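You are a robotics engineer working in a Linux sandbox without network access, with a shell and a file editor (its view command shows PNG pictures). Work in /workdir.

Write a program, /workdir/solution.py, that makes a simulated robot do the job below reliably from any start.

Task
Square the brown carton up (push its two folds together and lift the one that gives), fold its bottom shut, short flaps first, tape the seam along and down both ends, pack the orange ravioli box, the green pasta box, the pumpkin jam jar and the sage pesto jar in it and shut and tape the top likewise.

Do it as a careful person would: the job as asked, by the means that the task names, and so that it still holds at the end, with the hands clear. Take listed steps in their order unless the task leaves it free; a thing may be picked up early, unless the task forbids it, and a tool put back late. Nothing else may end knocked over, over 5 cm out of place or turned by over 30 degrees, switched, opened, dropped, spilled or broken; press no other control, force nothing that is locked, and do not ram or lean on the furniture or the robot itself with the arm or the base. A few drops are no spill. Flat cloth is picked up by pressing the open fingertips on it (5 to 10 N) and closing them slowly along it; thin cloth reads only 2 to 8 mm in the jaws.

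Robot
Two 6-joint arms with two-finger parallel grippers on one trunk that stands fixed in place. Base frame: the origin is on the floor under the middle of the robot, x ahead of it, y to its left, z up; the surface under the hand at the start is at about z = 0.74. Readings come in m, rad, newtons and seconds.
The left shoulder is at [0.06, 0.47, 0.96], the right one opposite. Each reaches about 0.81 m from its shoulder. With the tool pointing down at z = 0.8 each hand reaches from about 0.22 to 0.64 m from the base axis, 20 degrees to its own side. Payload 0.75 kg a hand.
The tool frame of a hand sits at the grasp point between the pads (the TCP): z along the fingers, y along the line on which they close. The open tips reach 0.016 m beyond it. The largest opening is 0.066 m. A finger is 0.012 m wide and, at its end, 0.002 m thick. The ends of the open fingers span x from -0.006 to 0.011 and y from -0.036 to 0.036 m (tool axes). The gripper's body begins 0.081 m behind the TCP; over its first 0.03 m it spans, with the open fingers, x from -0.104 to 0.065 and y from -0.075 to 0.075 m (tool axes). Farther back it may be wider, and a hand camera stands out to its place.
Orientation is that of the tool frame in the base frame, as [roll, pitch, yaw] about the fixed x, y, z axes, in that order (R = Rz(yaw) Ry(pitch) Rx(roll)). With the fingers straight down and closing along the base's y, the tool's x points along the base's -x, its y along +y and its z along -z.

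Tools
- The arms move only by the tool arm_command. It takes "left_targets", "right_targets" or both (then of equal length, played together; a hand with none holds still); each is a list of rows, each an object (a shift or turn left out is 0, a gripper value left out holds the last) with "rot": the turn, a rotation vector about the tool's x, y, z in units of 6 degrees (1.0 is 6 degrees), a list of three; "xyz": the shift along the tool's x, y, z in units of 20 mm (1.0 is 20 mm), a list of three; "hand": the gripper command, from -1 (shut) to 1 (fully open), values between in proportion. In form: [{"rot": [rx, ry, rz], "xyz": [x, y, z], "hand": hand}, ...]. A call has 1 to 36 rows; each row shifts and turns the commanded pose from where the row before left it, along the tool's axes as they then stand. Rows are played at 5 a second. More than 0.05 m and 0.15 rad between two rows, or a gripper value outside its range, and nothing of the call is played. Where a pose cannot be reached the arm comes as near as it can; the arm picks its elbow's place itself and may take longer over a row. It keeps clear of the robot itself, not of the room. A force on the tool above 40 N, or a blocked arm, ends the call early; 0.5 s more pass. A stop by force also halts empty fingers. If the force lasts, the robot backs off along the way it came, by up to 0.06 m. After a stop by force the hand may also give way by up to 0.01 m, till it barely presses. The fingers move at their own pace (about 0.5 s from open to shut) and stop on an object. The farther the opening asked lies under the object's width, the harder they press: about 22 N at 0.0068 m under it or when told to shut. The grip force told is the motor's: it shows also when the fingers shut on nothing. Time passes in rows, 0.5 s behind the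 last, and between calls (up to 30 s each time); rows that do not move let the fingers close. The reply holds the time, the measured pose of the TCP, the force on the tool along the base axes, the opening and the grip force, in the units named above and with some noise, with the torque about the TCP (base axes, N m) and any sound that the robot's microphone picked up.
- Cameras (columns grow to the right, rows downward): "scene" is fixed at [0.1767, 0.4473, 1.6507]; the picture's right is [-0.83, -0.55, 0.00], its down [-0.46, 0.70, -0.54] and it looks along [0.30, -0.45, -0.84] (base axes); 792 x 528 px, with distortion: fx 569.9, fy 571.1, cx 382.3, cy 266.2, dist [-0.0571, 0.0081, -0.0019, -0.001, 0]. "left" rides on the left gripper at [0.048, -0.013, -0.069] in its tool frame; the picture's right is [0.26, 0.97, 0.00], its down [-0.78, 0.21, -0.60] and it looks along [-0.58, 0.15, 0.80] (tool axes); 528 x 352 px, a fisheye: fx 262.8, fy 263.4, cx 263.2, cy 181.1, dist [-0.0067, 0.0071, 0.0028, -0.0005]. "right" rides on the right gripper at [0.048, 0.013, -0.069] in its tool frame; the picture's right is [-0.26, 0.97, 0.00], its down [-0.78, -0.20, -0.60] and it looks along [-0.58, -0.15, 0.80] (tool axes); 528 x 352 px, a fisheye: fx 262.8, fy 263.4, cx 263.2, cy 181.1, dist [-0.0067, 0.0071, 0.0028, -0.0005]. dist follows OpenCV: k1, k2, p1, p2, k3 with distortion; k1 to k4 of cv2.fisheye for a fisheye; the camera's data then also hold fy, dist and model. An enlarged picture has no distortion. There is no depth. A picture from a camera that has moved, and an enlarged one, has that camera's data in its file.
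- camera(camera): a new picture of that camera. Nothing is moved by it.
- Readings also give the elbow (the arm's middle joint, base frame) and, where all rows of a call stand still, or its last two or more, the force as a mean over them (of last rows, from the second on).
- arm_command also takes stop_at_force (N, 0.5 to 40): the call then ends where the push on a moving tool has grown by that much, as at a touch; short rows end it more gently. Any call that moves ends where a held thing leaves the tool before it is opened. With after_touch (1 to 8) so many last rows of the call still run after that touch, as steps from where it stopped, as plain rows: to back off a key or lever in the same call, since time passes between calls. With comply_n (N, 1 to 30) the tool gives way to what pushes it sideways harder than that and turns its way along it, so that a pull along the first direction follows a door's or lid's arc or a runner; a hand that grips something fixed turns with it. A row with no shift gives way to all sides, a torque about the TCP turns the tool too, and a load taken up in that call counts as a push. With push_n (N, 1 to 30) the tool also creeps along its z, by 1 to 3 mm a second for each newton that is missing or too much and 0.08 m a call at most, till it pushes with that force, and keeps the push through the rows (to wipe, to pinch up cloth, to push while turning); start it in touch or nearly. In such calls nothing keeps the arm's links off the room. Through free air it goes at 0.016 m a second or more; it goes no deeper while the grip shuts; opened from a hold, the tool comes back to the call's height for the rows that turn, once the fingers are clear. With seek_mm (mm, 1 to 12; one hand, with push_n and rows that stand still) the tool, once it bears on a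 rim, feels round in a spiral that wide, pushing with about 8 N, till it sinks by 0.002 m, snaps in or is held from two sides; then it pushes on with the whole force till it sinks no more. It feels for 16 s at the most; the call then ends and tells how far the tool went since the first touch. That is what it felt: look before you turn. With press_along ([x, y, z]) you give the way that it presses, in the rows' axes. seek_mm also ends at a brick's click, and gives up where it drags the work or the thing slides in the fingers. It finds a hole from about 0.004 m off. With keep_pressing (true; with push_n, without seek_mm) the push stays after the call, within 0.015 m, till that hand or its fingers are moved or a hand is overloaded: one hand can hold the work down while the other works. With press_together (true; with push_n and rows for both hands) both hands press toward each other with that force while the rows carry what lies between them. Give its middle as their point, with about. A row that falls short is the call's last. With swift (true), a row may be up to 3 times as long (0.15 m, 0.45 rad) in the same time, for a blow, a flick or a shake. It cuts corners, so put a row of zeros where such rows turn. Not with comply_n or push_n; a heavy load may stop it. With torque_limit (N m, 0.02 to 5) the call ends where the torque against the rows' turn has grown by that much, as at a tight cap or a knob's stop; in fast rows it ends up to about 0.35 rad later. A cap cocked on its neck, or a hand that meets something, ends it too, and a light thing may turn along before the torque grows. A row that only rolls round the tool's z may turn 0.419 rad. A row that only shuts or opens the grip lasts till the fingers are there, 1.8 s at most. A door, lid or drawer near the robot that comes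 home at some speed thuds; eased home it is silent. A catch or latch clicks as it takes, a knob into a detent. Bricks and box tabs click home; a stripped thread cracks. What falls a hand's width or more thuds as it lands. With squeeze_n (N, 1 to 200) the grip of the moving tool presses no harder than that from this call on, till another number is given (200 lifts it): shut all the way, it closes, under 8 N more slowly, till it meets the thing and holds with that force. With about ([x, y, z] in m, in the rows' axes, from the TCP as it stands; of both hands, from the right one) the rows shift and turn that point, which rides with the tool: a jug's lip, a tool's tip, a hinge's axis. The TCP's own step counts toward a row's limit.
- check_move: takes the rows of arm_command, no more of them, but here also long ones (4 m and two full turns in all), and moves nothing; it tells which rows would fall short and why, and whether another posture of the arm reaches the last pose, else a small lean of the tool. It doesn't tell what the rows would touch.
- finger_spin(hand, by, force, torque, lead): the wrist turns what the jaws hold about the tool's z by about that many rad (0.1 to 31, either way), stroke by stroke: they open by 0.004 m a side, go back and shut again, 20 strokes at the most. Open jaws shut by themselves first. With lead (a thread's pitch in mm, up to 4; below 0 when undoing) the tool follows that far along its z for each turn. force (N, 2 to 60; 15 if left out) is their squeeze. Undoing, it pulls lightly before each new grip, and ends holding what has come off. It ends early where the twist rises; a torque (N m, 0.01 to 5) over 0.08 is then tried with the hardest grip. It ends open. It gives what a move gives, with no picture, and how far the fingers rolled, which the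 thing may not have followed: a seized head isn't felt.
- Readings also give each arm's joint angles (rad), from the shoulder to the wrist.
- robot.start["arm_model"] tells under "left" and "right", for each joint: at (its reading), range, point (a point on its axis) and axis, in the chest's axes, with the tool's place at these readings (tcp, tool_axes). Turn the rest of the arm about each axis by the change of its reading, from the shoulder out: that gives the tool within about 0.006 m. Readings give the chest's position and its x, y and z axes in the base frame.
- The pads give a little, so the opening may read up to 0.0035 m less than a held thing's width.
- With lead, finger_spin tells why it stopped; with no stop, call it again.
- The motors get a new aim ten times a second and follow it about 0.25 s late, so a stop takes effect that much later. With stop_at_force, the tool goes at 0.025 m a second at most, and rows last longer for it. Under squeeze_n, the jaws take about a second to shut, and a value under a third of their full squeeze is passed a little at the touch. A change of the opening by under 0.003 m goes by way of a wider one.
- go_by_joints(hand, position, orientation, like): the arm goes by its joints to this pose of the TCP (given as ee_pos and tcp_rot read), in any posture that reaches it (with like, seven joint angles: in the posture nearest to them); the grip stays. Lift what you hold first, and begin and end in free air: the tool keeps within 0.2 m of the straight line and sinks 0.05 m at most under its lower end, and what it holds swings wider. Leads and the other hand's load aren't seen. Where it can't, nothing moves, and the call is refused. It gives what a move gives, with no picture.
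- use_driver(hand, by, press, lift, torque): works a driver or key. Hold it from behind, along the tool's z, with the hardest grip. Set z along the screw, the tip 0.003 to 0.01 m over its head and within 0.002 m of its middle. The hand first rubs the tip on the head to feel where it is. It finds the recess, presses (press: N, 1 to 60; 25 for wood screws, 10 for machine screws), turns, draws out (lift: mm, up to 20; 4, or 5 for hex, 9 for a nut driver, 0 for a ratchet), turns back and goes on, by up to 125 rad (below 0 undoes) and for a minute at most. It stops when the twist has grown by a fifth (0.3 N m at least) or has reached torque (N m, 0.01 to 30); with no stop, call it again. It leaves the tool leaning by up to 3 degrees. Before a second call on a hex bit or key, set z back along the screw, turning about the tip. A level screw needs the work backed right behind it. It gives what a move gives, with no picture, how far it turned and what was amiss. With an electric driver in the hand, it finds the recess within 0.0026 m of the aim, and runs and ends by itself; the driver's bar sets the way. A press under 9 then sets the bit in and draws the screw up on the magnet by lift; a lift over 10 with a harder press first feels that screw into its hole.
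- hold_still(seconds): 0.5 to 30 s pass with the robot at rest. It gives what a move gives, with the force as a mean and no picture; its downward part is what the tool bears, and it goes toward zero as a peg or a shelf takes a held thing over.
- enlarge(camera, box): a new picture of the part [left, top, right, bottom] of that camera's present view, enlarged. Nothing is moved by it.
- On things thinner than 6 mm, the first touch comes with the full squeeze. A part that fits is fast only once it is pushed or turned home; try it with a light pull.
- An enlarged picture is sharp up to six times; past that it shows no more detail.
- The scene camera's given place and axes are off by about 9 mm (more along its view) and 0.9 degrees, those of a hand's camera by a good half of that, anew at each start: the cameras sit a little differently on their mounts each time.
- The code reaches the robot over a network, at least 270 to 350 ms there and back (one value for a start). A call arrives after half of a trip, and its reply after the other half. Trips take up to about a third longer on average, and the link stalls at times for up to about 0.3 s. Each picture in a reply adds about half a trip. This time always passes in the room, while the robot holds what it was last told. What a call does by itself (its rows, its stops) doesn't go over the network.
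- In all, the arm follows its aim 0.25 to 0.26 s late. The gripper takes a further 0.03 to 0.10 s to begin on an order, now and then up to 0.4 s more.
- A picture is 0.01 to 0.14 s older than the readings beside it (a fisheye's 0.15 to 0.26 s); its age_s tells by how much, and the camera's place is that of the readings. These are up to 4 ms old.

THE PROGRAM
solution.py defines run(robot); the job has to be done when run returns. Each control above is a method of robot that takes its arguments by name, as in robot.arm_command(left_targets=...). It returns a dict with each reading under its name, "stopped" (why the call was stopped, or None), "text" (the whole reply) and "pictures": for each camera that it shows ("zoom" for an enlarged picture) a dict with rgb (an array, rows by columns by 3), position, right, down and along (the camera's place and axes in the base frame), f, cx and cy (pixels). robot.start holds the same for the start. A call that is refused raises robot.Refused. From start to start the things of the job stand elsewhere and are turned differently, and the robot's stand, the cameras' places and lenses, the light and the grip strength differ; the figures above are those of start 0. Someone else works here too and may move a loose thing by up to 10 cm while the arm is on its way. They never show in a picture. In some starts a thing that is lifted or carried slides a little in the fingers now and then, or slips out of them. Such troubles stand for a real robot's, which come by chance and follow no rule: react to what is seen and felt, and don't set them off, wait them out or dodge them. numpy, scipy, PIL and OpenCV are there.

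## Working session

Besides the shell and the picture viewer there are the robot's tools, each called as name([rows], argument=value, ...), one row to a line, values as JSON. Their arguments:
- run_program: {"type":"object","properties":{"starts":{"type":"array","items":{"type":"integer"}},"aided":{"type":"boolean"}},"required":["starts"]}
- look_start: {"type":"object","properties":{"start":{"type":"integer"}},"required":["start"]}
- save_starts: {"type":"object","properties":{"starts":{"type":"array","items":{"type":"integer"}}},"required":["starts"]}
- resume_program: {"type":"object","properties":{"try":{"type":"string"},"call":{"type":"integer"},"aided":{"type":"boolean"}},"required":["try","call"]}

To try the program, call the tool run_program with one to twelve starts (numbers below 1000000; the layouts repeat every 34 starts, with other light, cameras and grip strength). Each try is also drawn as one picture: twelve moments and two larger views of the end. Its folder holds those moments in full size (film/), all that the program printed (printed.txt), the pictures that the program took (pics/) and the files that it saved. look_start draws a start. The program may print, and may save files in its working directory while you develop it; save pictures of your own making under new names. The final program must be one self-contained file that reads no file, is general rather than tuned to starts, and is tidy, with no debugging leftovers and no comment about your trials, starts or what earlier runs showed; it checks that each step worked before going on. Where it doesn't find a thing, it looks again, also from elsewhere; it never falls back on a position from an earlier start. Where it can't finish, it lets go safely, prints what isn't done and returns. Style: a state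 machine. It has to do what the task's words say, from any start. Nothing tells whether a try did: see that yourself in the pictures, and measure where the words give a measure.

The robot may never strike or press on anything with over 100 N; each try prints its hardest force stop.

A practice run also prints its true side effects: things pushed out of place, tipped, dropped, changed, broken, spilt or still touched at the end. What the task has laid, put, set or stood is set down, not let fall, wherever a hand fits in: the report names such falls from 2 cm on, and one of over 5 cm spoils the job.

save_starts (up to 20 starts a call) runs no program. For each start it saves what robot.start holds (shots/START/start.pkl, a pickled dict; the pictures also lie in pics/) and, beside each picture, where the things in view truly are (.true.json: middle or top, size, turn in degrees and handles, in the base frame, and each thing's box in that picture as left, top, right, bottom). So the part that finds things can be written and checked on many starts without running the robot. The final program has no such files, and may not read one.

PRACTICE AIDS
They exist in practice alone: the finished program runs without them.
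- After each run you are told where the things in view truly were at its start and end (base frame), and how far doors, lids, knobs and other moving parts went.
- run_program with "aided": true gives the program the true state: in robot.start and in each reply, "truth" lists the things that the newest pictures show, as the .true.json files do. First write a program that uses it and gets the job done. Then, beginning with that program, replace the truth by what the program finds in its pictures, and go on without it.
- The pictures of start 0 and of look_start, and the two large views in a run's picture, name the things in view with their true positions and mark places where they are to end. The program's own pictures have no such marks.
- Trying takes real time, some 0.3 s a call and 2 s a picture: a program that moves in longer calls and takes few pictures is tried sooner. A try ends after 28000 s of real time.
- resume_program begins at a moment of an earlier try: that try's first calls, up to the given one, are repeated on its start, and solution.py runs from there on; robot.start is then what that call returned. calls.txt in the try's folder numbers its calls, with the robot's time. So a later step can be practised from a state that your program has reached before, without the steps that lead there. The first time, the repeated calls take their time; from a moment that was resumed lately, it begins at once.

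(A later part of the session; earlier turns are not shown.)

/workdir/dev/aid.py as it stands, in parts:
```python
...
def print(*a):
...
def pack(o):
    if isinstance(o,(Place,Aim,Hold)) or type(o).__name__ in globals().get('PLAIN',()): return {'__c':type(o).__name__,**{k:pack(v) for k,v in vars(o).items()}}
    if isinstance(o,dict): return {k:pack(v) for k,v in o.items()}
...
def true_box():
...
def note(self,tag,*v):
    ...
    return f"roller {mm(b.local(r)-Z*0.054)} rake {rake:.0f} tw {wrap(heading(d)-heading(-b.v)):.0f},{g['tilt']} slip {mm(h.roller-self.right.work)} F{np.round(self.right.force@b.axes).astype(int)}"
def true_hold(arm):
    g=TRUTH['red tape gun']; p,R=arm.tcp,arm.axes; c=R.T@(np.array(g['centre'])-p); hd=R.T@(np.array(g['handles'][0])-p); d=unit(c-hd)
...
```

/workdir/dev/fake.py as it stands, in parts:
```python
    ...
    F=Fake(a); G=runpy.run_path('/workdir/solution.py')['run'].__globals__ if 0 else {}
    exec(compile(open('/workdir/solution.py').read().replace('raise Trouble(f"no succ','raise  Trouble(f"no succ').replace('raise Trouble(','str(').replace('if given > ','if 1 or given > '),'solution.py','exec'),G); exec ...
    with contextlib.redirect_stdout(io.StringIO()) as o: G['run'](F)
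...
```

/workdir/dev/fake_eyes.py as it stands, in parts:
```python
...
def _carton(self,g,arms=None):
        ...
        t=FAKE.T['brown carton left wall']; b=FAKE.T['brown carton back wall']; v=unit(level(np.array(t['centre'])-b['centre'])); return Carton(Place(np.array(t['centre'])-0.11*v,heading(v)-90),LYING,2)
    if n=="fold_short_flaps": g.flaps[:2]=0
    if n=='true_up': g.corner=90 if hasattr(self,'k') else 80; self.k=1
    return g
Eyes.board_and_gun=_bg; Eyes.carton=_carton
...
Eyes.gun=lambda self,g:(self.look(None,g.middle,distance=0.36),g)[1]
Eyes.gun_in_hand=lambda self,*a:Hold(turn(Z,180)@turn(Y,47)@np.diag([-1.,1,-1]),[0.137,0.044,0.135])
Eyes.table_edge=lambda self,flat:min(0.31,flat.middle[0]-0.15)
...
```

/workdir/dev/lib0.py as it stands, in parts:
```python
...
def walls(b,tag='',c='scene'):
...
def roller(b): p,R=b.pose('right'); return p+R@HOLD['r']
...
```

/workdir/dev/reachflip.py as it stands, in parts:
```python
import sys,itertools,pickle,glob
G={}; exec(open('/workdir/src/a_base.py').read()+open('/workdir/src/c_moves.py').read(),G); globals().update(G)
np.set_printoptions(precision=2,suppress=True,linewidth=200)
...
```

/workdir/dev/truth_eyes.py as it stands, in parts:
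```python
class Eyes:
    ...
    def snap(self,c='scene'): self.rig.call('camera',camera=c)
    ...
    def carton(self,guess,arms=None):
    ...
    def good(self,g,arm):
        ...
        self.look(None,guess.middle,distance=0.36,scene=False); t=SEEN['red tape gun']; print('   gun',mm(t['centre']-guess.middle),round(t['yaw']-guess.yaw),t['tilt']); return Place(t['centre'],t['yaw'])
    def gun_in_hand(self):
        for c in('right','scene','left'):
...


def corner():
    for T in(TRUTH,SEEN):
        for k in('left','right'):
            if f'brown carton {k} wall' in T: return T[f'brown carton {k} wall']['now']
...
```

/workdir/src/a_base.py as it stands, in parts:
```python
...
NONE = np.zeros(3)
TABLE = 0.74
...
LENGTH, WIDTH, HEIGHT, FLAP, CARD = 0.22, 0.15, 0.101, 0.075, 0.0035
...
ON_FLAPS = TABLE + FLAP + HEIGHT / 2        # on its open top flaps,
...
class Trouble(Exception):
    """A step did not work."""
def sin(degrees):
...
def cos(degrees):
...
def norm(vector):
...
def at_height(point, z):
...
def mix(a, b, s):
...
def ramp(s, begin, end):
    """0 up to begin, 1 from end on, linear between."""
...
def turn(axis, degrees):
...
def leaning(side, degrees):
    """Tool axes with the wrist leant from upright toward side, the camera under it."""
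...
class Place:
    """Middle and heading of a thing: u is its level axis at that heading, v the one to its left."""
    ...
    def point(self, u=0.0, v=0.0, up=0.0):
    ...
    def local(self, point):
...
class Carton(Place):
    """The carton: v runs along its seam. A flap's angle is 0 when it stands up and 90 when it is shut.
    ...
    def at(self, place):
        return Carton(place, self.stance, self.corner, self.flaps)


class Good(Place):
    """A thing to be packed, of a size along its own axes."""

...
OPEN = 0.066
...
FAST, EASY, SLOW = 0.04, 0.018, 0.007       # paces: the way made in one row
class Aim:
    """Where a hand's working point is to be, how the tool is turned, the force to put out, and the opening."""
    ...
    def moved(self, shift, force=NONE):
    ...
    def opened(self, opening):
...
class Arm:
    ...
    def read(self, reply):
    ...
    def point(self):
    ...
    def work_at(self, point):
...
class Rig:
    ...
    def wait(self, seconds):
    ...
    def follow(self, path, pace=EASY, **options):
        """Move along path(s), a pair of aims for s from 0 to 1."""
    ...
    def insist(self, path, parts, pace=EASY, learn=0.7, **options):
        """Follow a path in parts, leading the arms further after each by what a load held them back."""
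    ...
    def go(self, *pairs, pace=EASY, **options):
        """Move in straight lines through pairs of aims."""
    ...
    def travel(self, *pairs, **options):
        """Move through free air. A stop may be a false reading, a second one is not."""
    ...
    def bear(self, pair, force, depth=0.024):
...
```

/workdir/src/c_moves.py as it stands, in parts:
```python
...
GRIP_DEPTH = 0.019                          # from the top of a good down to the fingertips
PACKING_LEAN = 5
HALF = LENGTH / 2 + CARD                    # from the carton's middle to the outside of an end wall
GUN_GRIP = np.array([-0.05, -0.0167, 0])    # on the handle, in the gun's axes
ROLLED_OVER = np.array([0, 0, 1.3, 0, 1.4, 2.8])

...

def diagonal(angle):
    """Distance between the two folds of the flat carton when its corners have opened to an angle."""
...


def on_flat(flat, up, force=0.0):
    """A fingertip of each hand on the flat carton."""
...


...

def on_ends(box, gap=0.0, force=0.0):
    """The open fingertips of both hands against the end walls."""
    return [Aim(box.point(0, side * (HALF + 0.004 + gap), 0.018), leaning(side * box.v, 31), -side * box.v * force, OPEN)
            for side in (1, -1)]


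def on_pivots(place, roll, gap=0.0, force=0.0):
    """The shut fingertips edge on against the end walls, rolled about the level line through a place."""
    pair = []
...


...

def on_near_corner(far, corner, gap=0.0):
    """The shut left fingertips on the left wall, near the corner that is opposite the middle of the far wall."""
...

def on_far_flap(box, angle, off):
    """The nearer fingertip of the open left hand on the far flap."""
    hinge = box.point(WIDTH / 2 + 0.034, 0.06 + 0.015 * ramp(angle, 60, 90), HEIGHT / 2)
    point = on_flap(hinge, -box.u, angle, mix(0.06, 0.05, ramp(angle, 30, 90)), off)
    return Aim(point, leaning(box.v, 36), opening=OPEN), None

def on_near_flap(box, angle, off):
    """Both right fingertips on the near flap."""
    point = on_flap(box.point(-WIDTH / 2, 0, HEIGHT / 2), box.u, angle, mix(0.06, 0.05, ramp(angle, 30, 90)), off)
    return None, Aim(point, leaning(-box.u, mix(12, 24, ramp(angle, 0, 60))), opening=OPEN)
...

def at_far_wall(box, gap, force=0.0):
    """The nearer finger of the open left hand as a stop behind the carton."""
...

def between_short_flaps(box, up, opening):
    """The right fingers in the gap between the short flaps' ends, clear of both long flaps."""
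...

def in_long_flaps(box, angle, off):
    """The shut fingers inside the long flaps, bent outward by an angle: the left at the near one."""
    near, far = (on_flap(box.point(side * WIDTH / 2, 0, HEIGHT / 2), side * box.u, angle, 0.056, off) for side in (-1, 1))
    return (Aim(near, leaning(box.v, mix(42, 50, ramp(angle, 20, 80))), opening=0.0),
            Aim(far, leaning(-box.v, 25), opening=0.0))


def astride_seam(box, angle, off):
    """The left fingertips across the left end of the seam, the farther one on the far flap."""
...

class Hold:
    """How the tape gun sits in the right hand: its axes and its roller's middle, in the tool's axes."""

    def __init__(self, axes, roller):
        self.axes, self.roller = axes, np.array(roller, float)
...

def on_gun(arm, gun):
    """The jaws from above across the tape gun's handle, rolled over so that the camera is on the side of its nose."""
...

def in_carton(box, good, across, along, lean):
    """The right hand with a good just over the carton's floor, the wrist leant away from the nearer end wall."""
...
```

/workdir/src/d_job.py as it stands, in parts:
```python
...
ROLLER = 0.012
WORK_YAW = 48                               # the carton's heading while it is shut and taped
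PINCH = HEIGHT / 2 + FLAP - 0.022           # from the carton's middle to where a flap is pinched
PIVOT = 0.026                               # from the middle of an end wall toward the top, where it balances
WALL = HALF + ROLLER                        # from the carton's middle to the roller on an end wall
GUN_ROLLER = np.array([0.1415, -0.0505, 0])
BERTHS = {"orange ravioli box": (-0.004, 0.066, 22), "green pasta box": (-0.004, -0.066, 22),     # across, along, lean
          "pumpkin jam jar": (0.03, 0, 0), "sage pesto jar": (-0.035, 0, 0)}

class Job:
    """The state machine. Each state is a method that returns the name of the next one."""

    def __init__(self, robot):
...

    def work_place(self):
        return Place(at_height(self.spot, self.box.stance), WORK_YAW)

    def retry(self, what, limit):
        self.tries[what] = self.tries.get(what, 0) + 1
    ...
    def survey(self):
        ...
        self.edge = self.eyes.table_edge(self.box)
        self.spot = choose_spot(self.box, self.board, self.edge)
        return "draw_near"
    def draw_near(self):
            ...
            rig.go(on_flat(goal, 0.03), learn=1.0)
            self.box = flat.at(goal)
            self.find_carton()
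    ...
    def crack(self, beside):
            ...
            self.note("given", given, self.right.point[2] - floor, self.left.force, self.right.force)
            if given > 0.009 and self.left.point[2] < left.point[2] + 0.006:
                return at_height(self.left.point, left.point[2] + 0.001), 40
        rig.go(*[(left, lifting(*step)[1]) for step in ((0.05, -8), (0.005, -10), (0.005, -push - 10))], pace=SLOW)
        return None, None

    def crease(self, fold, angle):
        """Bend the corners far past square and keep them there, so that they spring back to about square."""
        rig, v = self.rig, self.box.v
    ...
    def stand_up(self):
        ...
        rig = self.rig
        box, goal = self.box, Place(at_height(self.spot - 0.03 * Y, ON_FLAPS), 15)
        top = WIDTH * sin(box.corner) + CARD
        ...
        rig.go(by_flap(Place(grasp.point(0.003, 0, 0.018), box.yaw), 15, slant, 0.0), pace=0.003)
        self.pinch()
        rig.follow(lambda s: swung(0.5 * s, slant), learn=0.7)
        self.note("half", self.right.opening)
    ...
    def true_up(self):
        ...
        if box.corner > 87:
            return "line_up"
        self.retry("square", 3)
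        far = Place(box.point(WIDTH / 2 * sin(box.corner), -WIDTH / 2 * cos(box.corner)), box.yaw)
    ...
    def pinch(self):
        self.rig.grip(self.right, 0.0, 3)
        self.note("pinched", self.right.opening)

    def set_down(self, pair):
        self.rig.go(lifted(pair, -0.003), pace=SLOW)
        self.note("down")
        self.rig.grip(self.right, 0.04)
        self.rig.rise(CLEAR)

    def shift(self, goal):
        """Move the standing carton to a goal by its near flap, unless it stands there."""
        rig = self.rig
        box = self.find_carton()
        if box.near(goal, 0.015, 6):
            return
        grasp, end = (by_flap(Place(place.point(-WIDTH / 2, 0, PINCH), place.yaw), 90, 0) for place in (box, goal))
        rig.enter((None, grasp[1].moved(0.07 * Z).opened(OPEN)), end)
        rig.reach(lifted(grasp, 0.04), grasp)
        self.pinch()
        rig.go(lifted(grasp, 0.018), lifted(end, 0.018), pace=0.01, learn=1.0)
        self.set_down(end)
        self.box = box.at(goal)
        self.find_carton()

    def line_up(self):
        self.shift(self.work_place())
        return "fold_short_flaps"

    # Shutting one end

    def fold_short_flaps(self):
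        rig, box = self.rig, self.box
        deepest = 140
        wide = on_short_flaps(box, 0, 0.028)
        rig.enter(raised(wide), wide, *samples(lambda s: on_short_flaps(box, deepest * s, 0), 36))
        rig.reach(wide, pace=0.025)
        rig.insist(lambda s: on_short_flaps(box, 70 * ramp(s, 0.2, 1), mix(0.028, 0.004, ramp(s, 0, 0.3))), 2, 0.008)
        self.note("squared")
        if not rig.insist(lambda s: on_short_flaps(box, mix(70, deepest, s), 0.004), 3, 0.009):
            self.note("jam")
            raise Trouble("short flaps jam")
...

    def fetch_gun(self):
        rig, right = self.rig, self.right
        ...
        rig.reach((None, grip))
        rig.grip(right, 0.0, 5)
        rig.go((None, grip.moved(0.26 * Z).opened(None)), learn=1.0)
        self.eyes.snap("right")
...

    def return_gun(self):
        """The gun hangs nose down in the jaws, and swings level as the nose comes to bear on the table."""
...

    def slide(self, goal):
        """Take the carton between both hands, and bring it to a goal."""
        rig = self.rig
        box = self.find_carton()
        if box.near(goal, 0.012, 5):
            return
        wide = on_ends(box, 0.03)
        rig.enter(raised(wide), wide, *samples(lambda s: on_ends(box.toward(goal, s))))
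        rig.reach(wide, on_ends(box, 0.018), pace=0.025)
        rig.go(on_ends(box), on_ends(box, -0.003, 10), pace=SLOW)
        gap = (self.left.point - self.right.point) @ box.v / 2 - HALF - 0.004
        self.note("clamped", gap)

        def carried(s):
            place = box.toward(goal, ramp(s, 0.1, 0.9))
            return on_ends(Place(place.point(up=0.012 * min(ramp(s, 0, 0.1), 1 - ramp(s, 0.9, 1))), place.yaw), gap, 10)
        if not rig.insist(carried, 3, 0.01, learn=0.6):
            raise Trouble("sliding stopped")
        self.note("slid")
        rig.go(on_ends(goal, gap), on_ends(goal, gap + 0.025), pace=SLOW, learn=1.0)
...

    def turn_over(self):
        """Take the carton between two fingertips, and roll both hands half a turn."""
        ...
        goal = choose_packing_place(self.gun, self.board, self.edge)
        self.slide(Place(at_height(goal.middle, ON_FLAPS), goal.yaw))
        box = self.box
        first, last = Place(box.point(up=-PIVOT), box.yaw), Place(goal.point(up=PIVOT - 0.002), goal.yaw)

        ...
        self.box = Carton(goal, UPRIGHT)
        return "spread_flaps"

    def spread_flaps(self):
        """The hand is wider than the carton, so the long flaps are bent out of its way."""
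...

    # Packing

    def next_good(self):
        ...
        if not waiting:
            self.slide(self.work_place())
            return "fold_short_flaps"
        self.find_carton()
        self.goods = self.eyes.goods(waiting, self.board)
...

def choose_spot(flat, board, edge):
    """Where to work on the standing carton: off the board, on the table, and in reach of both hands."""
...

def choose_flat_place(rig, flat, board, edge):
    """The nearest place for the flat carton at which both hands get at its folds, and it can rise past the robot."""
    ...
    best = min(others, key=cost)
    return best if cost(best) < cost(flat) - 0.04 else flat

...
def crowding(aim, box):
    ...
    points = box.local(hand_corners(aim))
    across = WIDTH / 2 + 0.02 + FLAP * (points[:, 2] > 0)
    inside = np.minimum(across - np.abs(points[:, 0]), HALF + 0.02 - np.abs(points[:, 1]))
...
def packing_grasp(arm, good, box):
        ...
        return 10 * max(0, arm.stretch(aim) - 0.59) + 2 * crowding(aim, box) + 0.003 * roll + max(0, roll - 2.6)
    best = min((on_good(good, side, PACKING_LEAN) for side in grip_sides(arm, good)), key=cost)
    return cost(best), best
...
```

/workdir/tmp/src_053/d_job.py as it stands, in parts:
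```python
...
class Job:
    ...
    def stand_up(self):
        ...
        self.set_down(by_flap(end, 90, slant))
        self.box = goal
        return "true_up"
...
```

```bash
cd /workdir; cp -r src tmp/src_055
python3 - <<'E'
import re
def sub(f,a,b,n=1):
    s=open(f).read(); assert s.count(a)>=1,(f,a); open(f,'w').write(s.replace(a,b,n))
def between(f,a,b,new):
    s=open(f).read(); i=s.index(a); j=s.index(b,i); open(f,'w').write(s[:i]+new+s[j:])
A,C,D='src/a_base.py','src/c_moves.py','src/d_job.py'
sub(A,'''        return Carton(place, self.stance, self.corner, self.flaps)
''','''        return Carton(place, self.stance, self.corner, self.flaps)

    def toward(self, other, s):
        return Carton(super().toward(other, s), self.stance, mix(self.corner, other.corner, s), self.flaps)
''')
between(C,'def on_ends(','def on_pivots','''def on_ends(box, gap=0.0, force=0.0):
    """The open fingertips of both hands against the end walls."""
    normal = turn(Z, box.corner - 90) @ box.v
    return [Aim(box.point(0, side * LENGTH / 2, 0.02) + side * normal * (CARD + 0.004 + gap), leaning(side * normal, 31),
                -side * box.v * force, OPEN) for side in (1, -1)]


''')
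between(C,'def on_near_corner(','def on_far_flap','')
sub(C,'''    hinge = box.point(WIDTH / 2 + 0.034, 0.06 + 0.015 * ramp(angle, 60, 90), HEIGHT / 2)''','''    hinge = box.point(WIDTH / 2 + 0.034, 0.06 + 0.015 * ramp(angle, 60, 90), HEIGHT / 2)''')
sub(C,'''    return Aim(point, leaning(box.v, 36), opening=OPEN), None''','''    return Aim(point, leaning(box.v, 36 + 6 * ramp(angle, 60, 90)), opening=OPEN), None''')
sub(C,'box.point(-WIDTH / 2, 0, HEIGHT / 2), box.u, angle, mix(0.06','box.point(-WIDTH / 2, -0.008, HEIGHT / 2), box.u, angle, mix(0.06')
between(C,'def at_far_wall(','def between_short','')
between(C,'def in_long_flaps(','def astride_seam','''def in_long_flaps(box, angle, off):
    """The shut fingers inside the long flaps, bent outward by an angle: the left at the near one."""
    near, far = (on_flap(box.point(side * WIDTH / 2, along, HEIGHT / 2), side * box.u, angle, 0.054, off)
                 for side, along in ((-1, 0.035), (1, 0.005)))
    return Aim(near, leaning(box.v, 46), opening=0.0), Aim(far, leaning(-box.v, 25), opening=0.0)


''')
between(C,'def in_carton(','ZZZZ','') if 0 else None
s=open(C).read(); i=s.index('def in_carton('); open(C,'w').write(s[:i]+'''def in_carton(box, good, across, along, lean, tilt):
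    """The right hand with a good just over the carton's floor, the wrist tilted away from the nearer end wall."""
    axes = turn(box.u, np.copysign(tilt, along)) @ leaning(-box.u, lean)
    height = (good.size[2] - GRIP_DEPTH) * cos(tilt) + good.size[1] / 2 * sin(tilt)
    return Aim(at_height(box.point(across, along), TABLE + 2 * CARD + height + 0.001), axes)
''')
sub(C,'PACKING_LEAN = 5\n','')
sub(D,'WORK_YAW = 48                               # the carton\'s heading while it is shut and taped\n','')
between(D,'BERTHS =','\n\nclass Job','''BERTHS = {"orange ravioli box": (0.003, 0.066, -4, 22), "green pasta box": (0.003, -0.066, -4, 22),
          "pumpkin jam jar": (0.034, 0, 6, 0), "sage pesto jar": (-0.028, 0, -14, 0)}     # across, along, lean, tilt
''')
between(D,'    def work_place(','    def retry','')
sub(D,'''            if given > 0.009 and self.left.point[2] < left.point[2] + 0.006:
                return at_height(self.left.point, left.point[2] + 0.001), 40
''','''            if given > 0.009 and self.left.point[2] < left.point[2] + 0.006:
                if given < 0.022:
                    rig.go((None, lifting(0.1, more + 8)[1]), pace=0.004)
                    given = span - norm(self.left.point - self.right.point)
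                    self.note("given", given)
                return at_height(self.left.point, left.point[2] + 0.001), corner_at(LENGTH + WIDTH - given)
''')
between(C,'def diagonal(','def on_flat','''def corner_at(diagonal):
    """The angle to which the carton's corners have opened when its two folds are a diagonal apart."""
    return np.degrees(np.arccos((diagonal ** 2 - LENGTH ** 2 - WIDTH ** 2) / (2 * LENGTH * WIDTH)))


''')
sub(D,'Place(at_height(self.spot - 0.03 * Y, ON_FLAPS), 15)','Place(at_height(self.spot.middle - 0.015 * Y + 0.01 * X, ON_FLAPS), 15)')
between(D,'''        self.pinch()
        rig.follow(lambda s: swung(0.5 * s''','    def fetch_gun','''        rig.grip(self.right, 0.0, 3)
        rig.follow(lambda s: swung(0.5 * s, slant), learn=0.7)
        rig.follow(lambda s: swung(0.5 + 0.5 * s, slant), learn=0.7)
        self.note("swung", self.right.opening)
        rig.go(lifted(by_flap(end, 93, slant), 0.012), pace=0.01, learn=0.7)
        rig.go(lifted(by_flap(end, 90, slant), -0.003), pace=SLOW)
        self.note("down")
        rig.grip(self.right, 0.04)
        self.box = Carton(goal, ON_FLAPS, box.corner)
        self.squaring = 93
        return "line_up"

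    def line_up(self):
        """Bring the carton to the work spot, and make its corners square while both hands have it."""
        box = self.find_carton()
        tries = self.tries.get("lining up", 0)
        if box.near(self.spot, 0.012 + 0.006 * tries, 3 + tries) and abs(box.corner - 90) < 3 + tries:
            self.tries["lining up"] = 0
            return "fold_short_flap"
        self.retry("lining up", 5)
        if tries:
            self.squaring = np.clip(self.squaring + 90 - box.corner, 82, 106)
        self.slide(Carton(self.spot, box.stance, self.squaring if box.stance == ON_FLAPS else box.corner, box.flaps))
        return "line_up"

    # Shutting one end

    def fold_short_flap(self):
        """One hand folds a short flap far over, the right one first; the other keeps the light carton from sliding."""
        rig, box = self.rig, self.box
        standing = [k for k in (1, 0) if box.flaps[2 + k] < 66]
        if not standing:
            return "fold_far_flap"
        self.retry("short flaps", 8)

        def hands(angle, off, gap, force=0.0):
            pair = on_ends(box, gap, force)
            pair[standing[0]] = on_short_flaps(box, angle, off)[standing[0]]
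            return pair

        def folding(s):
            angle = 138 * ramp(s, 0.1, 1)
            return hands(angle, mix(0.028, 0.004, ramp(s, 0, 0.2)), 0, 3 * min(ramp(s, 0.1, 0.2), ramp(angle, 90, 40)))
        wide = hands(0, 0.028, 0.028)
        rig.enter(raised(wide), wide, *samples(folding, 36))
        rig.reach(wide, pace=0.025)
        rig.go(folding(0), pace=SLOW, learn=0.7)
        if not rig.insist(folding, 5, 0.009):
            raise Trouble("a short flap jams")
        self.note("bent")
        rig.wait(8)
        rig.follow(lambda s: hands(mix(138, 92, s), 0.004 + 0.02 * s * s, 0.02 * ramp(s, 0.5, 1)), 0.012, learn=1.0)
        box.flaps[2 + standing[0]] = 80
        self.find_carton()
        return "fold_short_flap"

    def fold(self, pair, angle):
        """Shut a long flap that stands at an angle, with the hands at pair(angle, distance from the flap)."""
        def path(s):
            now = mix(angle - 15, 90, s)
            return pair(now, mix(0.018, 0.004, ramp(now, angle, max(35, angle + 10))))
        if not (self.rig.go(path(0), pace=0.009) and self.rig.insist(path, 6, 0.009)):
            raise Trouble("a long flap jams")

    def fold_far_flap(self):
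        """The short flaps spring up and would jam the far one, so the right hand holds them down meanwhile."""
        rig, box = self.rig, self.box
        self.retry("long flaps", 6)
        far, tuck = box.flaps[1], box.flaps[:2].max() < 28
        start = outside(on_far_flap, box, far)[0], between_short_flaps(box, 0.035, 0.03) if tuck else None
        rig.enter(raised(start), start, (on_far_flap(box, 90, 0)[0], start[1]))
        rig.reach(start, pace=0.025)
        if tuck:
            rig.go((None, between_short_flaps(box, -0.006, 0.03)), pace=SLOW, learn=1.0)
            for up, opening, learn in ((-0.023, 0.053, 0.8), (-0.024, 0.056, 0.8), (-0.024, OPEN, 0.5)):
                rig.go((None, between_short_flaps(box, up, opening)), pace=0.004, learn=learn)
            self.note("held", self.right.opening, self.right.force, self.right.point - self.right.aim.point)
        self.fold(lambda angle, off: on_far_flap(box, angle, off), far)
        rig.bear(on_far_flap(box, 90, 0.004), 15)
        self.note("far", self.left.point - on_far_flap(box, 90, 0.004)[0].point)
        if tuck:
            rig.grip(self.right, 0.03)
        box.flaps[1:] = 90
        self.box = self.eyes.carton(box, [self.right])
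        if self.box.flaps[1] < 78:
            raise Trouble("the far flap is not shut")
        return "fold_near_flap"

    def fold_near_flap(self):
        """The left hand still bears on the far flap, which keeps the short ones down and the carton in place."""
        rig, box = self.rig, self.box
        start = outside(on_near_flap, box, box.flaps[0])
        rig.enter(raised(start), start, on_near_flap(box, 90, 0))
        rig.reach(start, pace=0.025)
        self.fold(lambda angle, off: on_near_flap(box, angle, off), box.flaps[0])
        rig.bear(on_near_flap(box, 90, 0.004), 13)
        self.note("near", self.right.point - on_near_flap(box, 90, 0.004)[1].point)
        return "hold_flaps"

    def hold_flaps(self):
        """The left hand takes over both long flaps, so that the right one is free for the tape gun."""
        rig, box = self.rig, self.box
        rig.follow(lambda s: on_far_flap(box, mix(90, 35, s), 0.004 + 0.02 * s * s), 0.012, learn=1.0)
        above = astride_seam(box, 25, 0.015)
        rig.reach(lifted(on_far_flap(box, 35, 0.024), 0.04), lifted(above, 0.02), above)
        self.note("above")
        rig.insist(lambda s: astride_seam(box, mix(25, 90, s), mix(0.015, 0.007, ramp(s, 0, 0.3))), 3, SLOW)
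        rig.bear(astride_seam(box, 90, 0.007), 20)
        rig.go((None, self.right.aim.moved(0.04 * Z)), pace=0.01, learn=1.0)
        box.flaps[:] = 90
        self.box = self.eyes.carton(box, [self.right])
        if self.box.flaps[:2].min() < 78:
            raise Trouble("the long flaps are not shut")
        return "fetch_gun"

''')
between(D,'''        rig.grip(right, 0.0, 5)
        rig.go((None, grip.moved(0.26''','    def return_gun','''        rig.grip(right, 0.0, 6, squeeze_n=12)
        rig.go((None, grip.moved(0.11 * Z + 0.025 * gun.u).opened(None)), pace=0.012)
        rig.go((None, grip.moved(0.26 * Z + 0.025 * gun.u).opened(0.0)), learn=1.0)
        rig.grip(right, 0.0, 3, squeeze_n=200)
        self.eyes.snap("right")
        self.note("gun up", right.opening)
        return "tape_start"

    def at_seam(self, along, up, rake):
        """The right hand's aim for a station of the roller. The gun sags in the jaws as it is raked forward."""
        return with_gun(self.box, along, up, rake).moved(self.lead + Z * 0.013 * ramp(rake, 18, 55))

    def sight(self, along, up, rake):
        """Show the roller to the left hand's camera, and lead the right hand by what the roller is off."""
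        self.rig.reach((None, self.at_seam(along, up, rake)))
        seen = self.eyes.roller(self.box, with_gun(self.box, along, up, rake).point)
        miss = self.right.point - self.lead - seen
        self.lead = miss + self.lead - self.box.v * (self.box.v @ (miss + self.lead))
        self.note("lead", self.lead @ self.box.axes)

    def dabs(self, stations, normal, stand_off, limit=-0.024):
        """Press the roller on one face at each station till tape is heard to come off the roll; how often it did."""
        rig, first, count = self.rig, stand_off - 0.004, 0
        for station in stations:
            aim = self.at_seam(*station)
            heard = rig.sounds.count("rip")
            rig.reach((None, aim.moved(normal * stand_off)), within=0.005)
            off = first
            for off in np.arange(first, limit, -0.003):
                if rig.sounds.count("rip") > heard:
                    break
                rig.go((None, aim.moved(normal * off)), pace=SLOW)
            stuck = rig.sounds.count("rip") > heard
            self.note(str([round(x * 1000) if abs(x) < 1 else round(x) for x in station]) + f" {int(stuck)}{'SNAP' * rig.sounds.count('snap')}", off)
            if stuck:
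                count, first, limit, stand_off = count + 1, off + 0.006, off - 0.009, off + 0.022
            rig.go((None, aim.moved(normal * stand_off)), pace=0.01)
        return count

    def tape_start(self):
        rig, box = self.rig, self.box
        self.lead = NONE
        self.right.work_at(HELD_ROLLER)
        rig.enter(*[(None, self.at_seam(*station)) for station in (
            (-WALL - 0.04, 0.08, 0), (-WALL, -0.05, -55), (0, 0, 18), (WALL, 0, 68))])
        rig.travel((None, self.at_seam(-WALL - 0.02, 0.05, -55)))
        self.sight(-WALL - 0.02, 0.035, -55)
        rig.travel((None, self.at_seam(-WALL - 0.03, 0.02, -55)))
        rig.sounds = ""
        if not self.dabs([(-WALL, up, -55) for up in (-0.05, -0.031, -0.012)], -box.v, 0.028):
            raise Trouble("no tape sticks to the first end wall")
        rig.travel((None, self.at_seam(-WALL - 0.014, -0.008, -10)), (None, self.at_seam(-WALL - 0.012, 0.035, 0)))
        self.sight(-0.1, 0.036, 18)
        self.dabs([(along, ROLLER, 18) for along in (-0.098, -0.072)], Z, 0.018)
        self.sight(-0.046, 0.03, 18)
        if not self.dabs([(along, ROLLER, 18) for along in (-0.046, -0.02)], Z, 0.014):
            raise Trouble("no tape sticks to the flaps")
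        self.sight(-0.02, 0.03, 18)
        return "hold_beside"

    def hold_beside(self):
        rig, box = self.rig, self.box
        rig.go((self.left.aim.moved(0.05 * Z), None), pace=0.012, learn=1.0)
        rig.reach(beside_seam(box, 0.05), beside_seam(box, 0.015))
        rig.bear(beside_seam(box, 0.004), 18)
        return "tape_end"

    def tape_end(self):
        rig = self.rig
        self.dabs([(along, ROLLER, 18) for along in (0.008, 0.036, 0.064, 0.088, 0.104)], Z, 0.014)
        rig.travel((None, self.at_seam(WALL + 0.02, 0.035, 30)), (None, self.at_seam(WALL + 0.028, 0.01, 68)))
        self.dabs([(WALL, up, 68) for up in (-0.018, -0.036, -0.052)], self.box.v, 0.028)
        return "cut"

    def cut(self):
        self.rig.travel(*[(None, self.at_seam(*station)) for station in (
            (WALL + 0.03, -0.04, 60), (WALL + 0.035, 0.03, 35), (WALL + 0.035, 0.11, 20))])
        self.note("cut")
        return "return_gun"

''')
between(D,'    def slide(','    def turn_over','''    def slide(self, goal):
        """Take the carton between both hands, and bring it to a goal."""
        rig, box = self.rig, self.box
        wide = on_ends(box, 0.03)
        rig.enter(raised(wide), wide, *samples(lambda s: on_ends(box.toward(goal, s))))
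        rig.reach(wide, on_ends(box, 0.018), pace=0.025)
        rig.go(on_ends(box), on_ends(box, -0.003, 10), pace=SLOW)
        gap = (self.left.point - self.right.point) @ box.v / 2 - HALF - 0.004
        self.note("clamped", gap)

        def carried(s):
            return lifted(on_ends(box.toward(goal, ramp(s, 0.1, 0.9)), gap, 10), 0.01 * min(ramp(s, 0, 0.1), ramp(s, 1, 0.9)))
        if not rig.insist(carried, 3, 0.01, learn=0.6):
            raise Trouble("sliding stopped")
        self.note("slid")
        rig.go(on_ends(goal, gap), on_ends(goal, gap + 0.025), pace=SLOW, learn=1.0)
        self.box = goal

''')
sub(D,'''        self.slide(Place(at_height(goal.middle, ON_FLAPS), goal.yaw))
        box = self.box
''','''        self.slide(self.box.at(goal))
        box = self.find_carton()
''')
between(D,'    def spread_flaps(','    # Packing','''    def spread_flap(self):
        """The hand is wider than the carton, so the far flap is bent out of its way; the left holds the near one."""
        rig = self.rig
        box = self.find_carton()
        if box.flaps[1] < -42:
            return "next_good"
        self.retry("spreading", 3)
        first = -box.flaps[1] - 5
        start = in_long_flaps(box, -box.flaps[0], -CARD / 2)[0].opened(OPEN), in_long_flaps(box, first, 0.018)[1]
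        rig.enter(raised(start), start, (start[0], in_long_flaps(box, 100, 0)[1]))
        rig.reach(lifted(start, 0.04), start, pace=0.025)
        rig.grip(self.left, 0.0, 4)
        rig.insist(lambda s: (None, in_long_flaps(box, mix(first, 105, ramp(s, 0.1, 1)), mix(0.018, 0.002, ramp(s, 0, 0.2)))[1]),
                   4, 0.009)
        self.note("spread")
        rig.wait(6)
        rig.follow(lambda s: (None, in_long_flaps(box, mix(105, 50, s), 0.002 + 0.02 * s * s)[1]), 0.012, learn=1.0)
        rig.grip(self.left, 0.04)
        box.flaps[1] = -58
        return "spread_flap"

''')
sub(D,'return "spread_flaps"','return "spread_flap"')
sub(D,'''            self.slide(self.work_place())
            return "fold_short_flaps"
''','''            return "line_up"
''')
between(D,'def choose_spot(','def choose_flat_place','''def choose_spot(board, edge):
    """Where to shut and tape the carton: off the board, on the table, and with both its ends in the gun's reach."""
    def cost(spot):
        gap = gap_between(outline(spot, WIDTH / 2 + CARD, HALF), outline(board, 0.1, 0.15))
        x, y = spot.middle[:2]
        return norm([x - 0.355, y + 0.15 + 0.4 * (x - 0.35)]) + 10 * max(0, 0.02 - gap) + 5 * max(0, edge + 0.085 - x)
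    return min((Place([x, y, TABLE], 45 - 75 * (x - 0.35) + 100 * (y + 0.15))
                for x in np.arange(0.335, 0.42, 0.01) for y in np.arange(-0.22, -0.12, 0.005)), key=cost)


''')
sub(D,'choose_spot(self.box, self.board, self.edge)','choose_spot(self.board, self.edge)')
sub(D,'return best if cost(best) < cost(flat) - 0.04 else flat','return flat.at(best) if cost(best) < cost(flat) - 0.04 else flat')
sub(D,'self.box = flat.at(goal)','self.box = goal')
sub(D,'best = min((on_good(good, side, PACKING_LEAN) for','best = min((on_good(good, side, BERTHS[good.name][2]) for')
sub(D,'across = WIDTH / 2 + 0.02 + FLAP * (points[:, 2] > 0)','across = WIDTH / 2 + 0.02 + FLAP * (points[:, 2] > 0) * (points[:, 0] > 0)')
sub(D,'GUN_ROLLER = np.array([0.1415, -0.0505, 0])\n','')
between(C,'class Hold:','def on_gun(','''def with_gun(box, along, up, rake):
    """The tape gun's roller over the seam, up from the carton's top; the handle is raked forward by an angle."""
    nose = -Z * cos(rake) - box.v * sin(rake)
    gun = turn(box.v, -2) @ np.column_stack([nose, np.cross(-box.u, nose), -box.u])
    return Aim(box.point(0, along, HEIGHT / 2 + CARD + up), gun @ HELD_GUN.T)


''')
sub(C,'ROLLED_OVER =','''HELD_GUN = turn(Z, 180) @ turn(Y, 47) @ np.diag([-1.0, 1, -1])      # the hanging gun's axes, in the tool's axes
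HELD_ROLLER = np.array([0.137, 0.038, 0.14])
ROLLED_OVER =''')
# dev
sub('dev/aid.py','(Place,Aim,Hold)','(Place,Aim)')
sub('dev/aid.py','def true_hold(arm):','''class Hold:
    def __init__(s,axes,roller): s.axes,s.roller=axes,np.array(roller)
GUN_ROLLER=np.array([0.1415,-0.0505,0])
def true_hold(arm):''')
between('dev/truth_eyes.py','    def gun_in_hand','\n\ndef corner','''    def roller(self,box,expected):
        self.snap('left'); self.snap('scene'); a=self.rig.right
        if 'red tape gun' not in TRUTH: print('gun unseen'); return expected
        b=true_box() or box
        return box.point(*b.local(a.tcp+a.axes@true_hold(a).roller))
''')
sub('dev/fake_eyes.py','Eyes.gun_in_hand=lambda self,*a:Hold(turn(Z,180)@turn(Y,47)@np.diag([-1.,1,-1]),[0.137,0.044,0.135])','Eyes.roller=lambda self,b,e:e')
sub('dev/fake_eyes.py','''    if n=="fold_short_flaps": g.flaps[:2]=0
    if n=='true_up': g.corner=90 if hasattr(self,'k') else 80; self.k=1
''','''    if n=='line_up' and g.corner>90: g.corner=90
''')
E
grep -n "def sight" -A8 src/d_job.py
```

```text
307:    def sight(self, along, up, rake):
308-        """Show the roller to the left hand's camera, and lead the right hand by what the roller is off."""
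309-        self.rig.reach((None, self.at_seam(along, up, rake)))
310-        seen = self.eyes.roller(self.box, with_gun(self.box, along, up, rake).point)
311-        miss = self.right.point - self.lead - seen
312-        self.lead = miss + self.lead - self.box.v * (self.box.v @ (miss + self.lead))
313-        self.note("lead", self.lead @ self.box.axes)
314-
315-    def dabs(self, stations, normal, stand_off, limit=-0.024):
```

```bash
cd /workdir; python3 - <<'E'
def sub(f,a,b,n=1):
    s=open(f).read(); assert s.count(a)>=1,(f,a); open(f,'w').write(s.replace(a,b,n))
D='src/d_job.py'
sub(D,'''        seen = self.eyes.roller(self.box, with_gun(self.box, along, up, rake).point)
        miss = self.right.point - self.lead - seen
        self.lead = miss + self.lead - self.box.v * (self.box.v @ (miss + self.lead))
''','''        miss = self.right.point - self.eyes.roller(self.box, self.right.point - self.lead)
        self.lead = miss - self.box.v * (self.box.v @ miss)
''')
E
./mk -t && (timeout 100 python3 dev/fake.py 3 19 & timeout 100 python3 dev/fake.py 0 24; wait)
```

```text
FAKE 3 left flip 410 [ 0.84  0.5   1.86 -1.07 -0.63  2.3 ]
FAKE 3 left flip 420 [ 1.17  0.31  1.2  -0.02  1.18  0.05]
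FAKE 3 done 1739 s 928 calls == return_gun done [1048] 1739s  lw=2 | [ 380 -127  746] -16
FAKE 19 draw_near left limit [ 0.91  1.21  0.79  0.74  0.33 -1.56]
FAKE 19 left flip 411 [ 0.86  0.52  1.83 -1.07 -0.61  2.31]
FAKE 19 left flip 421 [ 1.18  0.34  1.15 -0.02  1.2   0.05]
FAKE 19 done 1750 s 930 calls == return_gun done [1050] 1750s  lw=2 | [ 410 -281  746] -25
FAKE 0 left flip 413 [ 0.84  0.5   1.86 -1.07 -0.63  2.3 ]
FAKE 0 left flip 423 [ 1.17  0.31  1.2  -0.02  1.18  0.05]
FAKE 0 done 1355 s 675 calls TROUBLE no success with: sage pesto jar
FAKE 24 left flip 411 [ 0.84  0.5   1.86 -1.07 -0.63  2.3 ]
FAKE 24 left flip 421 [ 1.17  0.31  1.2  -0.02  1.18  0.05]
FAKE 24 done 1363 s 675 calls TROUBLE no success with: sage pesto jar
```

```bash
cd /workdir; cat > dev/ed.py <<'E'
def sub(f,a,b,n=1):
    s=open(f).read(); assert s.count(a)>=1,(f,a); open(f,'w').write(s.replace(a,b,n))
def between(f,a,b,new):
    s=open(f).read(); i=s.index(a); j=s.index(b,i) if b else len(s); open(f,'w').write(s[:i]+new+s[j:])
A,B,C,D='src/a_base.py','src/b_eyes.py','src/c_moves.py','src/d_job.py'
E
python3 - <<'E'
exec(open('dev/ed.py').read())
sub(D,'on_good(good, side, BERTHS[good.name][2])','on_good(good, side, 0)')
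sub(C,'height = (good.size[2] - GRIP_DEPTH) * cos(tilt) + good.size[1] / 2 * sin(tilt)','height = good.size @ [abs(sin(lean)) / 2, sin(tilt) / 2, cos(tilt)] - GRIP_DEPTH * cos(tilt)')
E
./mk -t -s next_good && (timeout 100 python3 dev/fake.py 14 5 & wait); ./mk -t && (timeout 100 python3 dev/fake.py 0 & timeout 100 python3 dev/fake.py 24; wait); ./mk -t -s next_good
```

```text
FAKE 14 left flip 402 [ 0.84  0.5   1.86 -1.07 -0.63  2.3 ]
FAKE 14 left flip 412 [ 1.17  0.31  1.2  -0.02  1.18  0.05]
FAKE 14 done 847 s 425 calls == spread_flap done [479] 847s  lw=2 | [ 393 -101  746] 18 t
FAKE 5 left flip 410 [ 0.84  0.5   1.86 -1.07 -0.63  2.3 ]
FAKE 5 left flip 420 [ 1.17  0.31  1.2  -0.02  1.18  0.05]
FAKE 5 done 864 s 433 calls == spread_flap done [490] 864s  lw=2 | [ 316 -190  746] -17 
FAKE 24 left flip 411 [ 0.84  0.5   1.86 -1.07 -0.63  2.3 ]
FAKE 24 left flip 421 [ 1.17  0.31  1.2  -0.02  1.18  0.05]
FAKE 24 done 1748 s 932 calls == return_gun done [1052] 1744s  lw=2 | [ 490 -212  746] -7 
FAKE 0 left flip 413 [ 0.84  0.5   1.86 -1.07 -0.63  2.3 ]
FAKE 0 left flip 423 [ 1.17  0.31  1.2  -0.02  1.18  0.05]
FAKE 0 done 1744 s 932 calls == return_gun done [1052] 1744s  lw=2 | [ 490 -212  746] -7 
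```

run_program(starts=[3,9,23,14,19,5,27,0,24,1], aided=true)

```text
start 3: the program ran to its end; ended at 325 s after 141 calls; force stops 2, the hardest at 48 N; side effects: pc carton back is still touched; pc carton left bottom is still touched; pc carton right bottom is still touched; picture: runs/056_start3/film.png
truly, at the start (base frame, m): brown carton middle [0.4, -0.055, 0.742], turned -106.0 degrees; orange ravioli box middle [0.375, 0.212, 0.768], turned 131.0 degrees; brown carton inside top [0.357, -0.043, 0.818], turned -106.0 degrees; green pasta box middle [0.446, 0.275, 0.768], turned 131.0 degrees; pumpkin jam jar middle [0.557, 0.307, 0.772], turned 131.0 degrees; sage pesto jar middle [0.494, 0.38, 0.772], turned 131.0 degrees; brown carton left bottom flap middle [0.328, 0.002, 0.748], turned to 0.0 degrees (shut 90.0, open 0.0); brown carton left wall middle [0.41, -0.021, 0.748], turned to 2.0 degrees (shut 90.0, open 0.0); brown carton front bottom flap middle [0.315, -0.03, 0.742], turned to 0.0 degrees (shut 90.0, open 0.0); brown carton left top flap middle [0.492, -0.044, 0.748], turned to 0.0 degrees (shut 90.0, open 0.0); brown carton back bottom flap middle [0.274, -0.175, 0.751], turned to 0.0 degrees (shut 90.0, open 0.0); brown carton back wall middle [0.359, -0.199, 0.751], turned to 178.0 degrees (shut 90.0, open 0.0); brown carton front top flap middle [0.486, -0.079, 0.742], turned to 0.0 degrees (shut 90.0, open 0.0); gift board middle [0.454, 0.281, 0.744], turned 131.0 degrees; brown carton back top flap middle [0.445, -0.223, 0.751], turned to 0.0 degrees (shut 90.0, open 0.0)
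truly, at the end (base frame, m): brown carton middle [0.379, -0.109, 0.881], turned 132.0 degrees; orange ravioli box middle [0.375, 0.212, 0.768], turned 131.0 degrees; brown carton inside top [0.318, -0.16, 0.92], turned 132.0 degrees; green pasta box middle [0.446, 0.275, 0.768], turned 131.0 degrees; pumpkin jam jar middle [0.557, 0.307, 0.772], turned 131.0 degrees; sage pesto jar middle [0.494, 0.38, 0.772], turned 131.0 degrees; brown carton back bottom flap middle [0.237, -0.038, 0.957], turned to -1.9 degrees (shut 90.0, open 0.0); brown carton front bottom flap middle [0.371, -0.108, 0.969], turned to -1.4 degrees (shut 90.0, open 0.0); brown carton back wall middle [0.246, -0.038, 0.869], turned to 161.6 degrees (shut 90.0, open 0.0); brown carton left bottom flap middle [0.378, -0.155, 0.966], turned to 2.5 degrees (shut 90.0, open 0.0); brown carton right bottom flap middle [0.232, 0.008, 0.953], turned to 3.0 degrees (shut 90.0, open 0.0); brown carton left wall middle [0.384, -0.157, 0.881], turned to 18.4 degrees (shut 90.0, open 0.0); brown carton right wall middle [0.24, 0.01, 0.868], turned to 18.4 degrees (shut 90.0, open 0.0); brown carton left top flap middle [0.392, -0.157, 0.797], turned to 0.0 degrees (shut 90.0, open 0.0); brown carton right top flap middle [0.247, 0.01, 0.784], turned to -0.0 degrees (shut 90.0, open 0.0); brown carton back top flap middle [0.253, -0.038, 0.78], turned to -0.6 degrees (shut 90.0, open 0.0)
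truly, parts that move: brown carton left bottom flap turns from 90 (shut) to 0 (open) degrees: 0 at the start, 0 to 2.5 on the way, 2.5 at the end; brown carton left wall turns from 90 (shut) to 0 (open) degrees: 2 at the start, 2 to 135 on the way, 18.4 at the end; brown carton front bottom flap turns from 90 (shut) to 0 (open) degrees: 0 at the start, -1.5 to 1.4 on the way, -1.4 at the end; brown carton left top flap turns from 90 (shut) to 0 (open) degrees: 0 at the start, 0 to 0 on the way, 0 at the end; brown carton back bottom flap turns from 90 (shut) to 0 (open) degrees: 0 at the start, -7.2 to 4.2 on the way, -1.9 at the end; brown carton back wall turns from 90 (shut) to 0 (open) degrees: 178 at the start, 45 to 178 on the way, 161.6 at the end; brown carton front top flap turns from 90 (shut) to 0 (open) degrees: 0 at the start, 0 to 1.3 on the way, 0.5 at the end; brown carton back top flap turns from 90 (shut) to 0 (open) degrees: 0 at the start, -0.6 to 3.4 on the way, -0.6 at the end

start 9: the program ran to its end; ended at 300 s after 124 calls; force stops 1, the hardest at 40 N; side effects: pc carton back bottom is still touched; pc carton right bottom is still touched; picture: runs/056_start9/film.png
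truly, at the start (base frame, m): brown carton middle [0.432, -0.074, 0.742], turned -103.0 degrees; orange ravioli box middle [0.586, 0.259, 0.768], turned -73.0 degrees; brown carton inside top [0.389, -0.064, 0.818], turned -103.0 degrees; green pasta box middle [0.495, 0.231, 0.768], turned -73.0 degrees; pumpkin jam jar middle [0.38, 0.245, 0.772], turned -73.0 degrees; sage pesto jar middle [0.409, 0.154, 0.772], turned -73.0 degrees; brown carton left bottom flap middle [0.357, -0.021, 0.748], turned to 0.0 degrees (shut 90.0, open 0.0); brown carton front bottom flap middle [0.346, -0.054, 0.742], turned to 0.0 degrees (shut 90.0, open 0.0); brown carton left wall middle [0.44, -0.04, 0.748], turned to 2.0 degrees (shut 90.0, open 0.0); brown carton back bottom flap middle [0.312, -0.2, 0.751], turned to 0.0 degrees (shut 90.0, open 0.0); brown carton left top flap middle [0.523, -0.059, 0.748], turned to 0.0 degrees (shut 90.0, open 0.0); brown carton back wall middle [0.399, -0.22, 0.751], turned to 178.0 degrees (shut 90.0, open 0.0); brown carton front top flap middle [0.519, -0.094, 0.742], turned to 0.0 degrees (shut 90.0, open 0.0); brown carton right bottom flap middle [0.308, -0.235, 0.744], turned to -0.0 degrees (shut 90.0, open 0.0); brown carton right wall middle [0.391, -0.255, 0.744], turned to 2.0 degrees (shut 90.0, open 0.0); gift board middle [0.485, 0.228, 0.744], turned -73.0 degrees
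truly, at the end (base frame, m): brown carton middle [0.418, -0.124, 0.876], turned 136.0 degrees; orange ravioli box middle [0.588, 0.262, 0.768], turned -73.0 degrees; brown carton inside top [0.363, -0.177, 0.921], turned 136.0 degrees; green pasta box middle [0.497, 0.235, 0.768], turned -73.0 degrees; pumpkin jam jar middle [0.383, 0.25, 0.772], turned -73.0 degrees; sage pesto jar middle [0.411, 0.158, 0.772], turned -73.0 degrees; brown carton right bottom flap middle [0.262, -0.023, 0.948], turned to 1.7 degrees (shut 90.0, open 0.0); brown carton back wall middle [0.272, -0.086, 0.867], turned to 151.8 degrees (shut 90.0, open 0.0); brown carton right wall middle [0.267, -0.027, 0.863], turned to 28.2 degrees (shut 90.0, open 0.0); brown carton back bottom flap middle [0.267, -0.081, 0.955], turned to -0.1 degrees (shut 90.0, open 0.0); brown carton back top flap middle [0.277, -0.09, 0.778], turned to 1.9 degrees (shut 90.0, open 0.0); brown carton right top flap middle [0.271, -0.032, 0.778], turned to -0.2 degrees (shut 90.0, open 0.0); brown carton front bottom flap middle [0.413, -0.12, 0.965], turned to 1.4 degrees (shut 90.0, open 0.0); brown carton left wall middle [0.423, -0.183, 0.88], turned to 28.2 degrees (shut 90.0, open 0.0); brown carton left bottom flap middle [0.419, -0.178, 0.965], turned to 0.2 degrees (shut 90.0, open 0.0); brown carton front top flap middle [0.423, -0.129, 0.788], turned to 0.4 degrees (shut 90.0, open 0.0)
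truly, parts that move: brown carton left bottom flap turns from 90 (shut) to 0 (open) degrees: 0 at the start, 0 to 0.2 on the way, 0.2 at the end; brown carton front bottom flap turns from 90 (shut) to 0 (open) degrees: 0 at the start, 0 to 1.4 on the way, 1.4 at the end; brown carton left wall turns from 90 (shut) to 0 (open) degrees: 2 at the start, 2 to 135 on the way, 28.2 at the end; brown carton back bottom flap turns from 90 (shut) to 0 (open) degrees: 0 at the start, -9 to 3.1 on the way, -0.1 at the end; brown carton left top flap turns from 90 (shut) to 0 (open) degrees: 0 at the start, 0 to 0.1 on the way, 0.1 at the end; brown carton back wall turns from 90 (shut) to 0 (open) degrees: 178 at the start, 45 to 178 on the way, 151.8 at the end; brown carton front top flap turns from 90 (shut) to 0 (open) degrees: 0 at the start, 0 to 2.4 on the way, 0.4 at the end; brown carton right bottom flap turns from 90 (shut) to 0 (open) degrees: -0 at the start, -0 to 1.7 on the way, 1.7 at the end

start 23: the program ran to its end; ended at 319 s after 134 calls; force stops 1, the hardest at 44 N; side effects: pc carton back is still touched; pc carton left bottom is still touched; pc carton back bottom is still touched; pc carton right bottom is still touched; picture: runs/056_start23/film.png
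truly, at the start (base frame, m): brown carton middle [0.331, -0.264, 0.742], turned -72.0 degrees; orange ravioli box middle [0.318, 0.152, 0.768], turned 77.0 degrees; brown carton inside top [0.289, -0.278, 0.818], turned -72.0 degrees; green pasta box middle [0.411, 0.131, 0.768], turned 77.0 degrees; pumpkin jam jar middle [0.502, 0.06, 0.772], turned 77.0 degrees; sage pesto jar middle [0.524, 0.154, 0.772], turned 77.0 degrees; gift board middle [0.42, 0.129, 0.744], turned 77.0 degrees; brown carton back top flap middle [0.463, -0.378, 0.751], turned to 0.0 degrees (shut 90.0, open 0.0); brown carton back wall middle [0.379, -0.406, 0.751], turned to 178.0 degrees (shut 90.0, open 0.0); brown carton front top flap middle [0.415, -0.235, 0.742], turned to 0.0 degrees (shut 90.0, open 0.0); brown carton left top flap middle [0.401, -0.203, 0.748], turned to 0.0 degrees (shut 90.0, open 0.0); brown carton left wall middle [0.32, -0.23, 0.748], turned to 2.0 degrees (shut 90.0, open 0.0); brown carton back bottom flap middle [0.295, -0.434, 0.751], turned to 0.0 degrees (shut 90.0, open 0.0); brown carton front bottom flap middle [0.247, -0.292, 0.742], turned to 0.0 degrees (shut 90.0, open 0.0); brown carton left bottom flap middle [0.24, -0.257, 0.748], turned to 0.0 degrees (shut 90.0, open 0.0); carton leaflet middle [0.701, -0.276, 0.873], turned -108.0 degrees
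truly, at the end (base frame, m): brown carton middle [0.384, -0.1, 0.868], turned 131.0 degrees; orange ravioli box middle [0.319, 0.158, 0.768], turned 76.0 degrees; brown carton inside top [0.326, -0.151, 0.911], turned 131.0 degrees; green pasta box middle [0.411, 0.135, 0.768], turned 76.0 degrees; pumpkin jam jar middle [0.501, 0.063, 0.772], turned 76.0 degrees; sage pesto jar middle [0.525, 0.156, 0.772], turned 76.0 degrees; brown carton left wall middle [0.387, -0.152, 0.867], turned to 22.4 degrees (shut 90.0, open 0.0); brown carton left bottom flap middle [0.387, -0.151, 0.952], turned to 3.0 degrees (shut 90.0, open 0.0); brown carton front bottom flap middle [0.387, -0.098, 0.956], turned to -6.9 degrees (shut 90.0, open 0.0); brown carton right bottom flap middle [0.243, 0.015, 0.952], turned to 3.0 degrees (shut 90.0, open 0.0); brown carton back bottom flap middle [0.245, -0.037, 0.955], turned to -1.7 degrees (shut 90.0, open 0.0); brown carton back wall middle [0.247, -0.035, 0.867], turned to 157.6 degrees (shut 90.0, open 0.0); brown carton right wall middle [0.244, 0.017, 0.867], turned to 22.4 degrees (shut 90.0, open 0.0); brown carton left top flap middle [0.388, -0.152, 0.782], turned to 0.0 degrees (shut 90.0, open 0.0); brown carton front top flap middle [0.385, -0.1, 0.779], turned to 0.4 degrees (shut 90.0, open 0.0); brown carton back top flap middle [0.247, -0.035, 0.778], turned to -1.1 degrees (shut 90.0, open 0.0)
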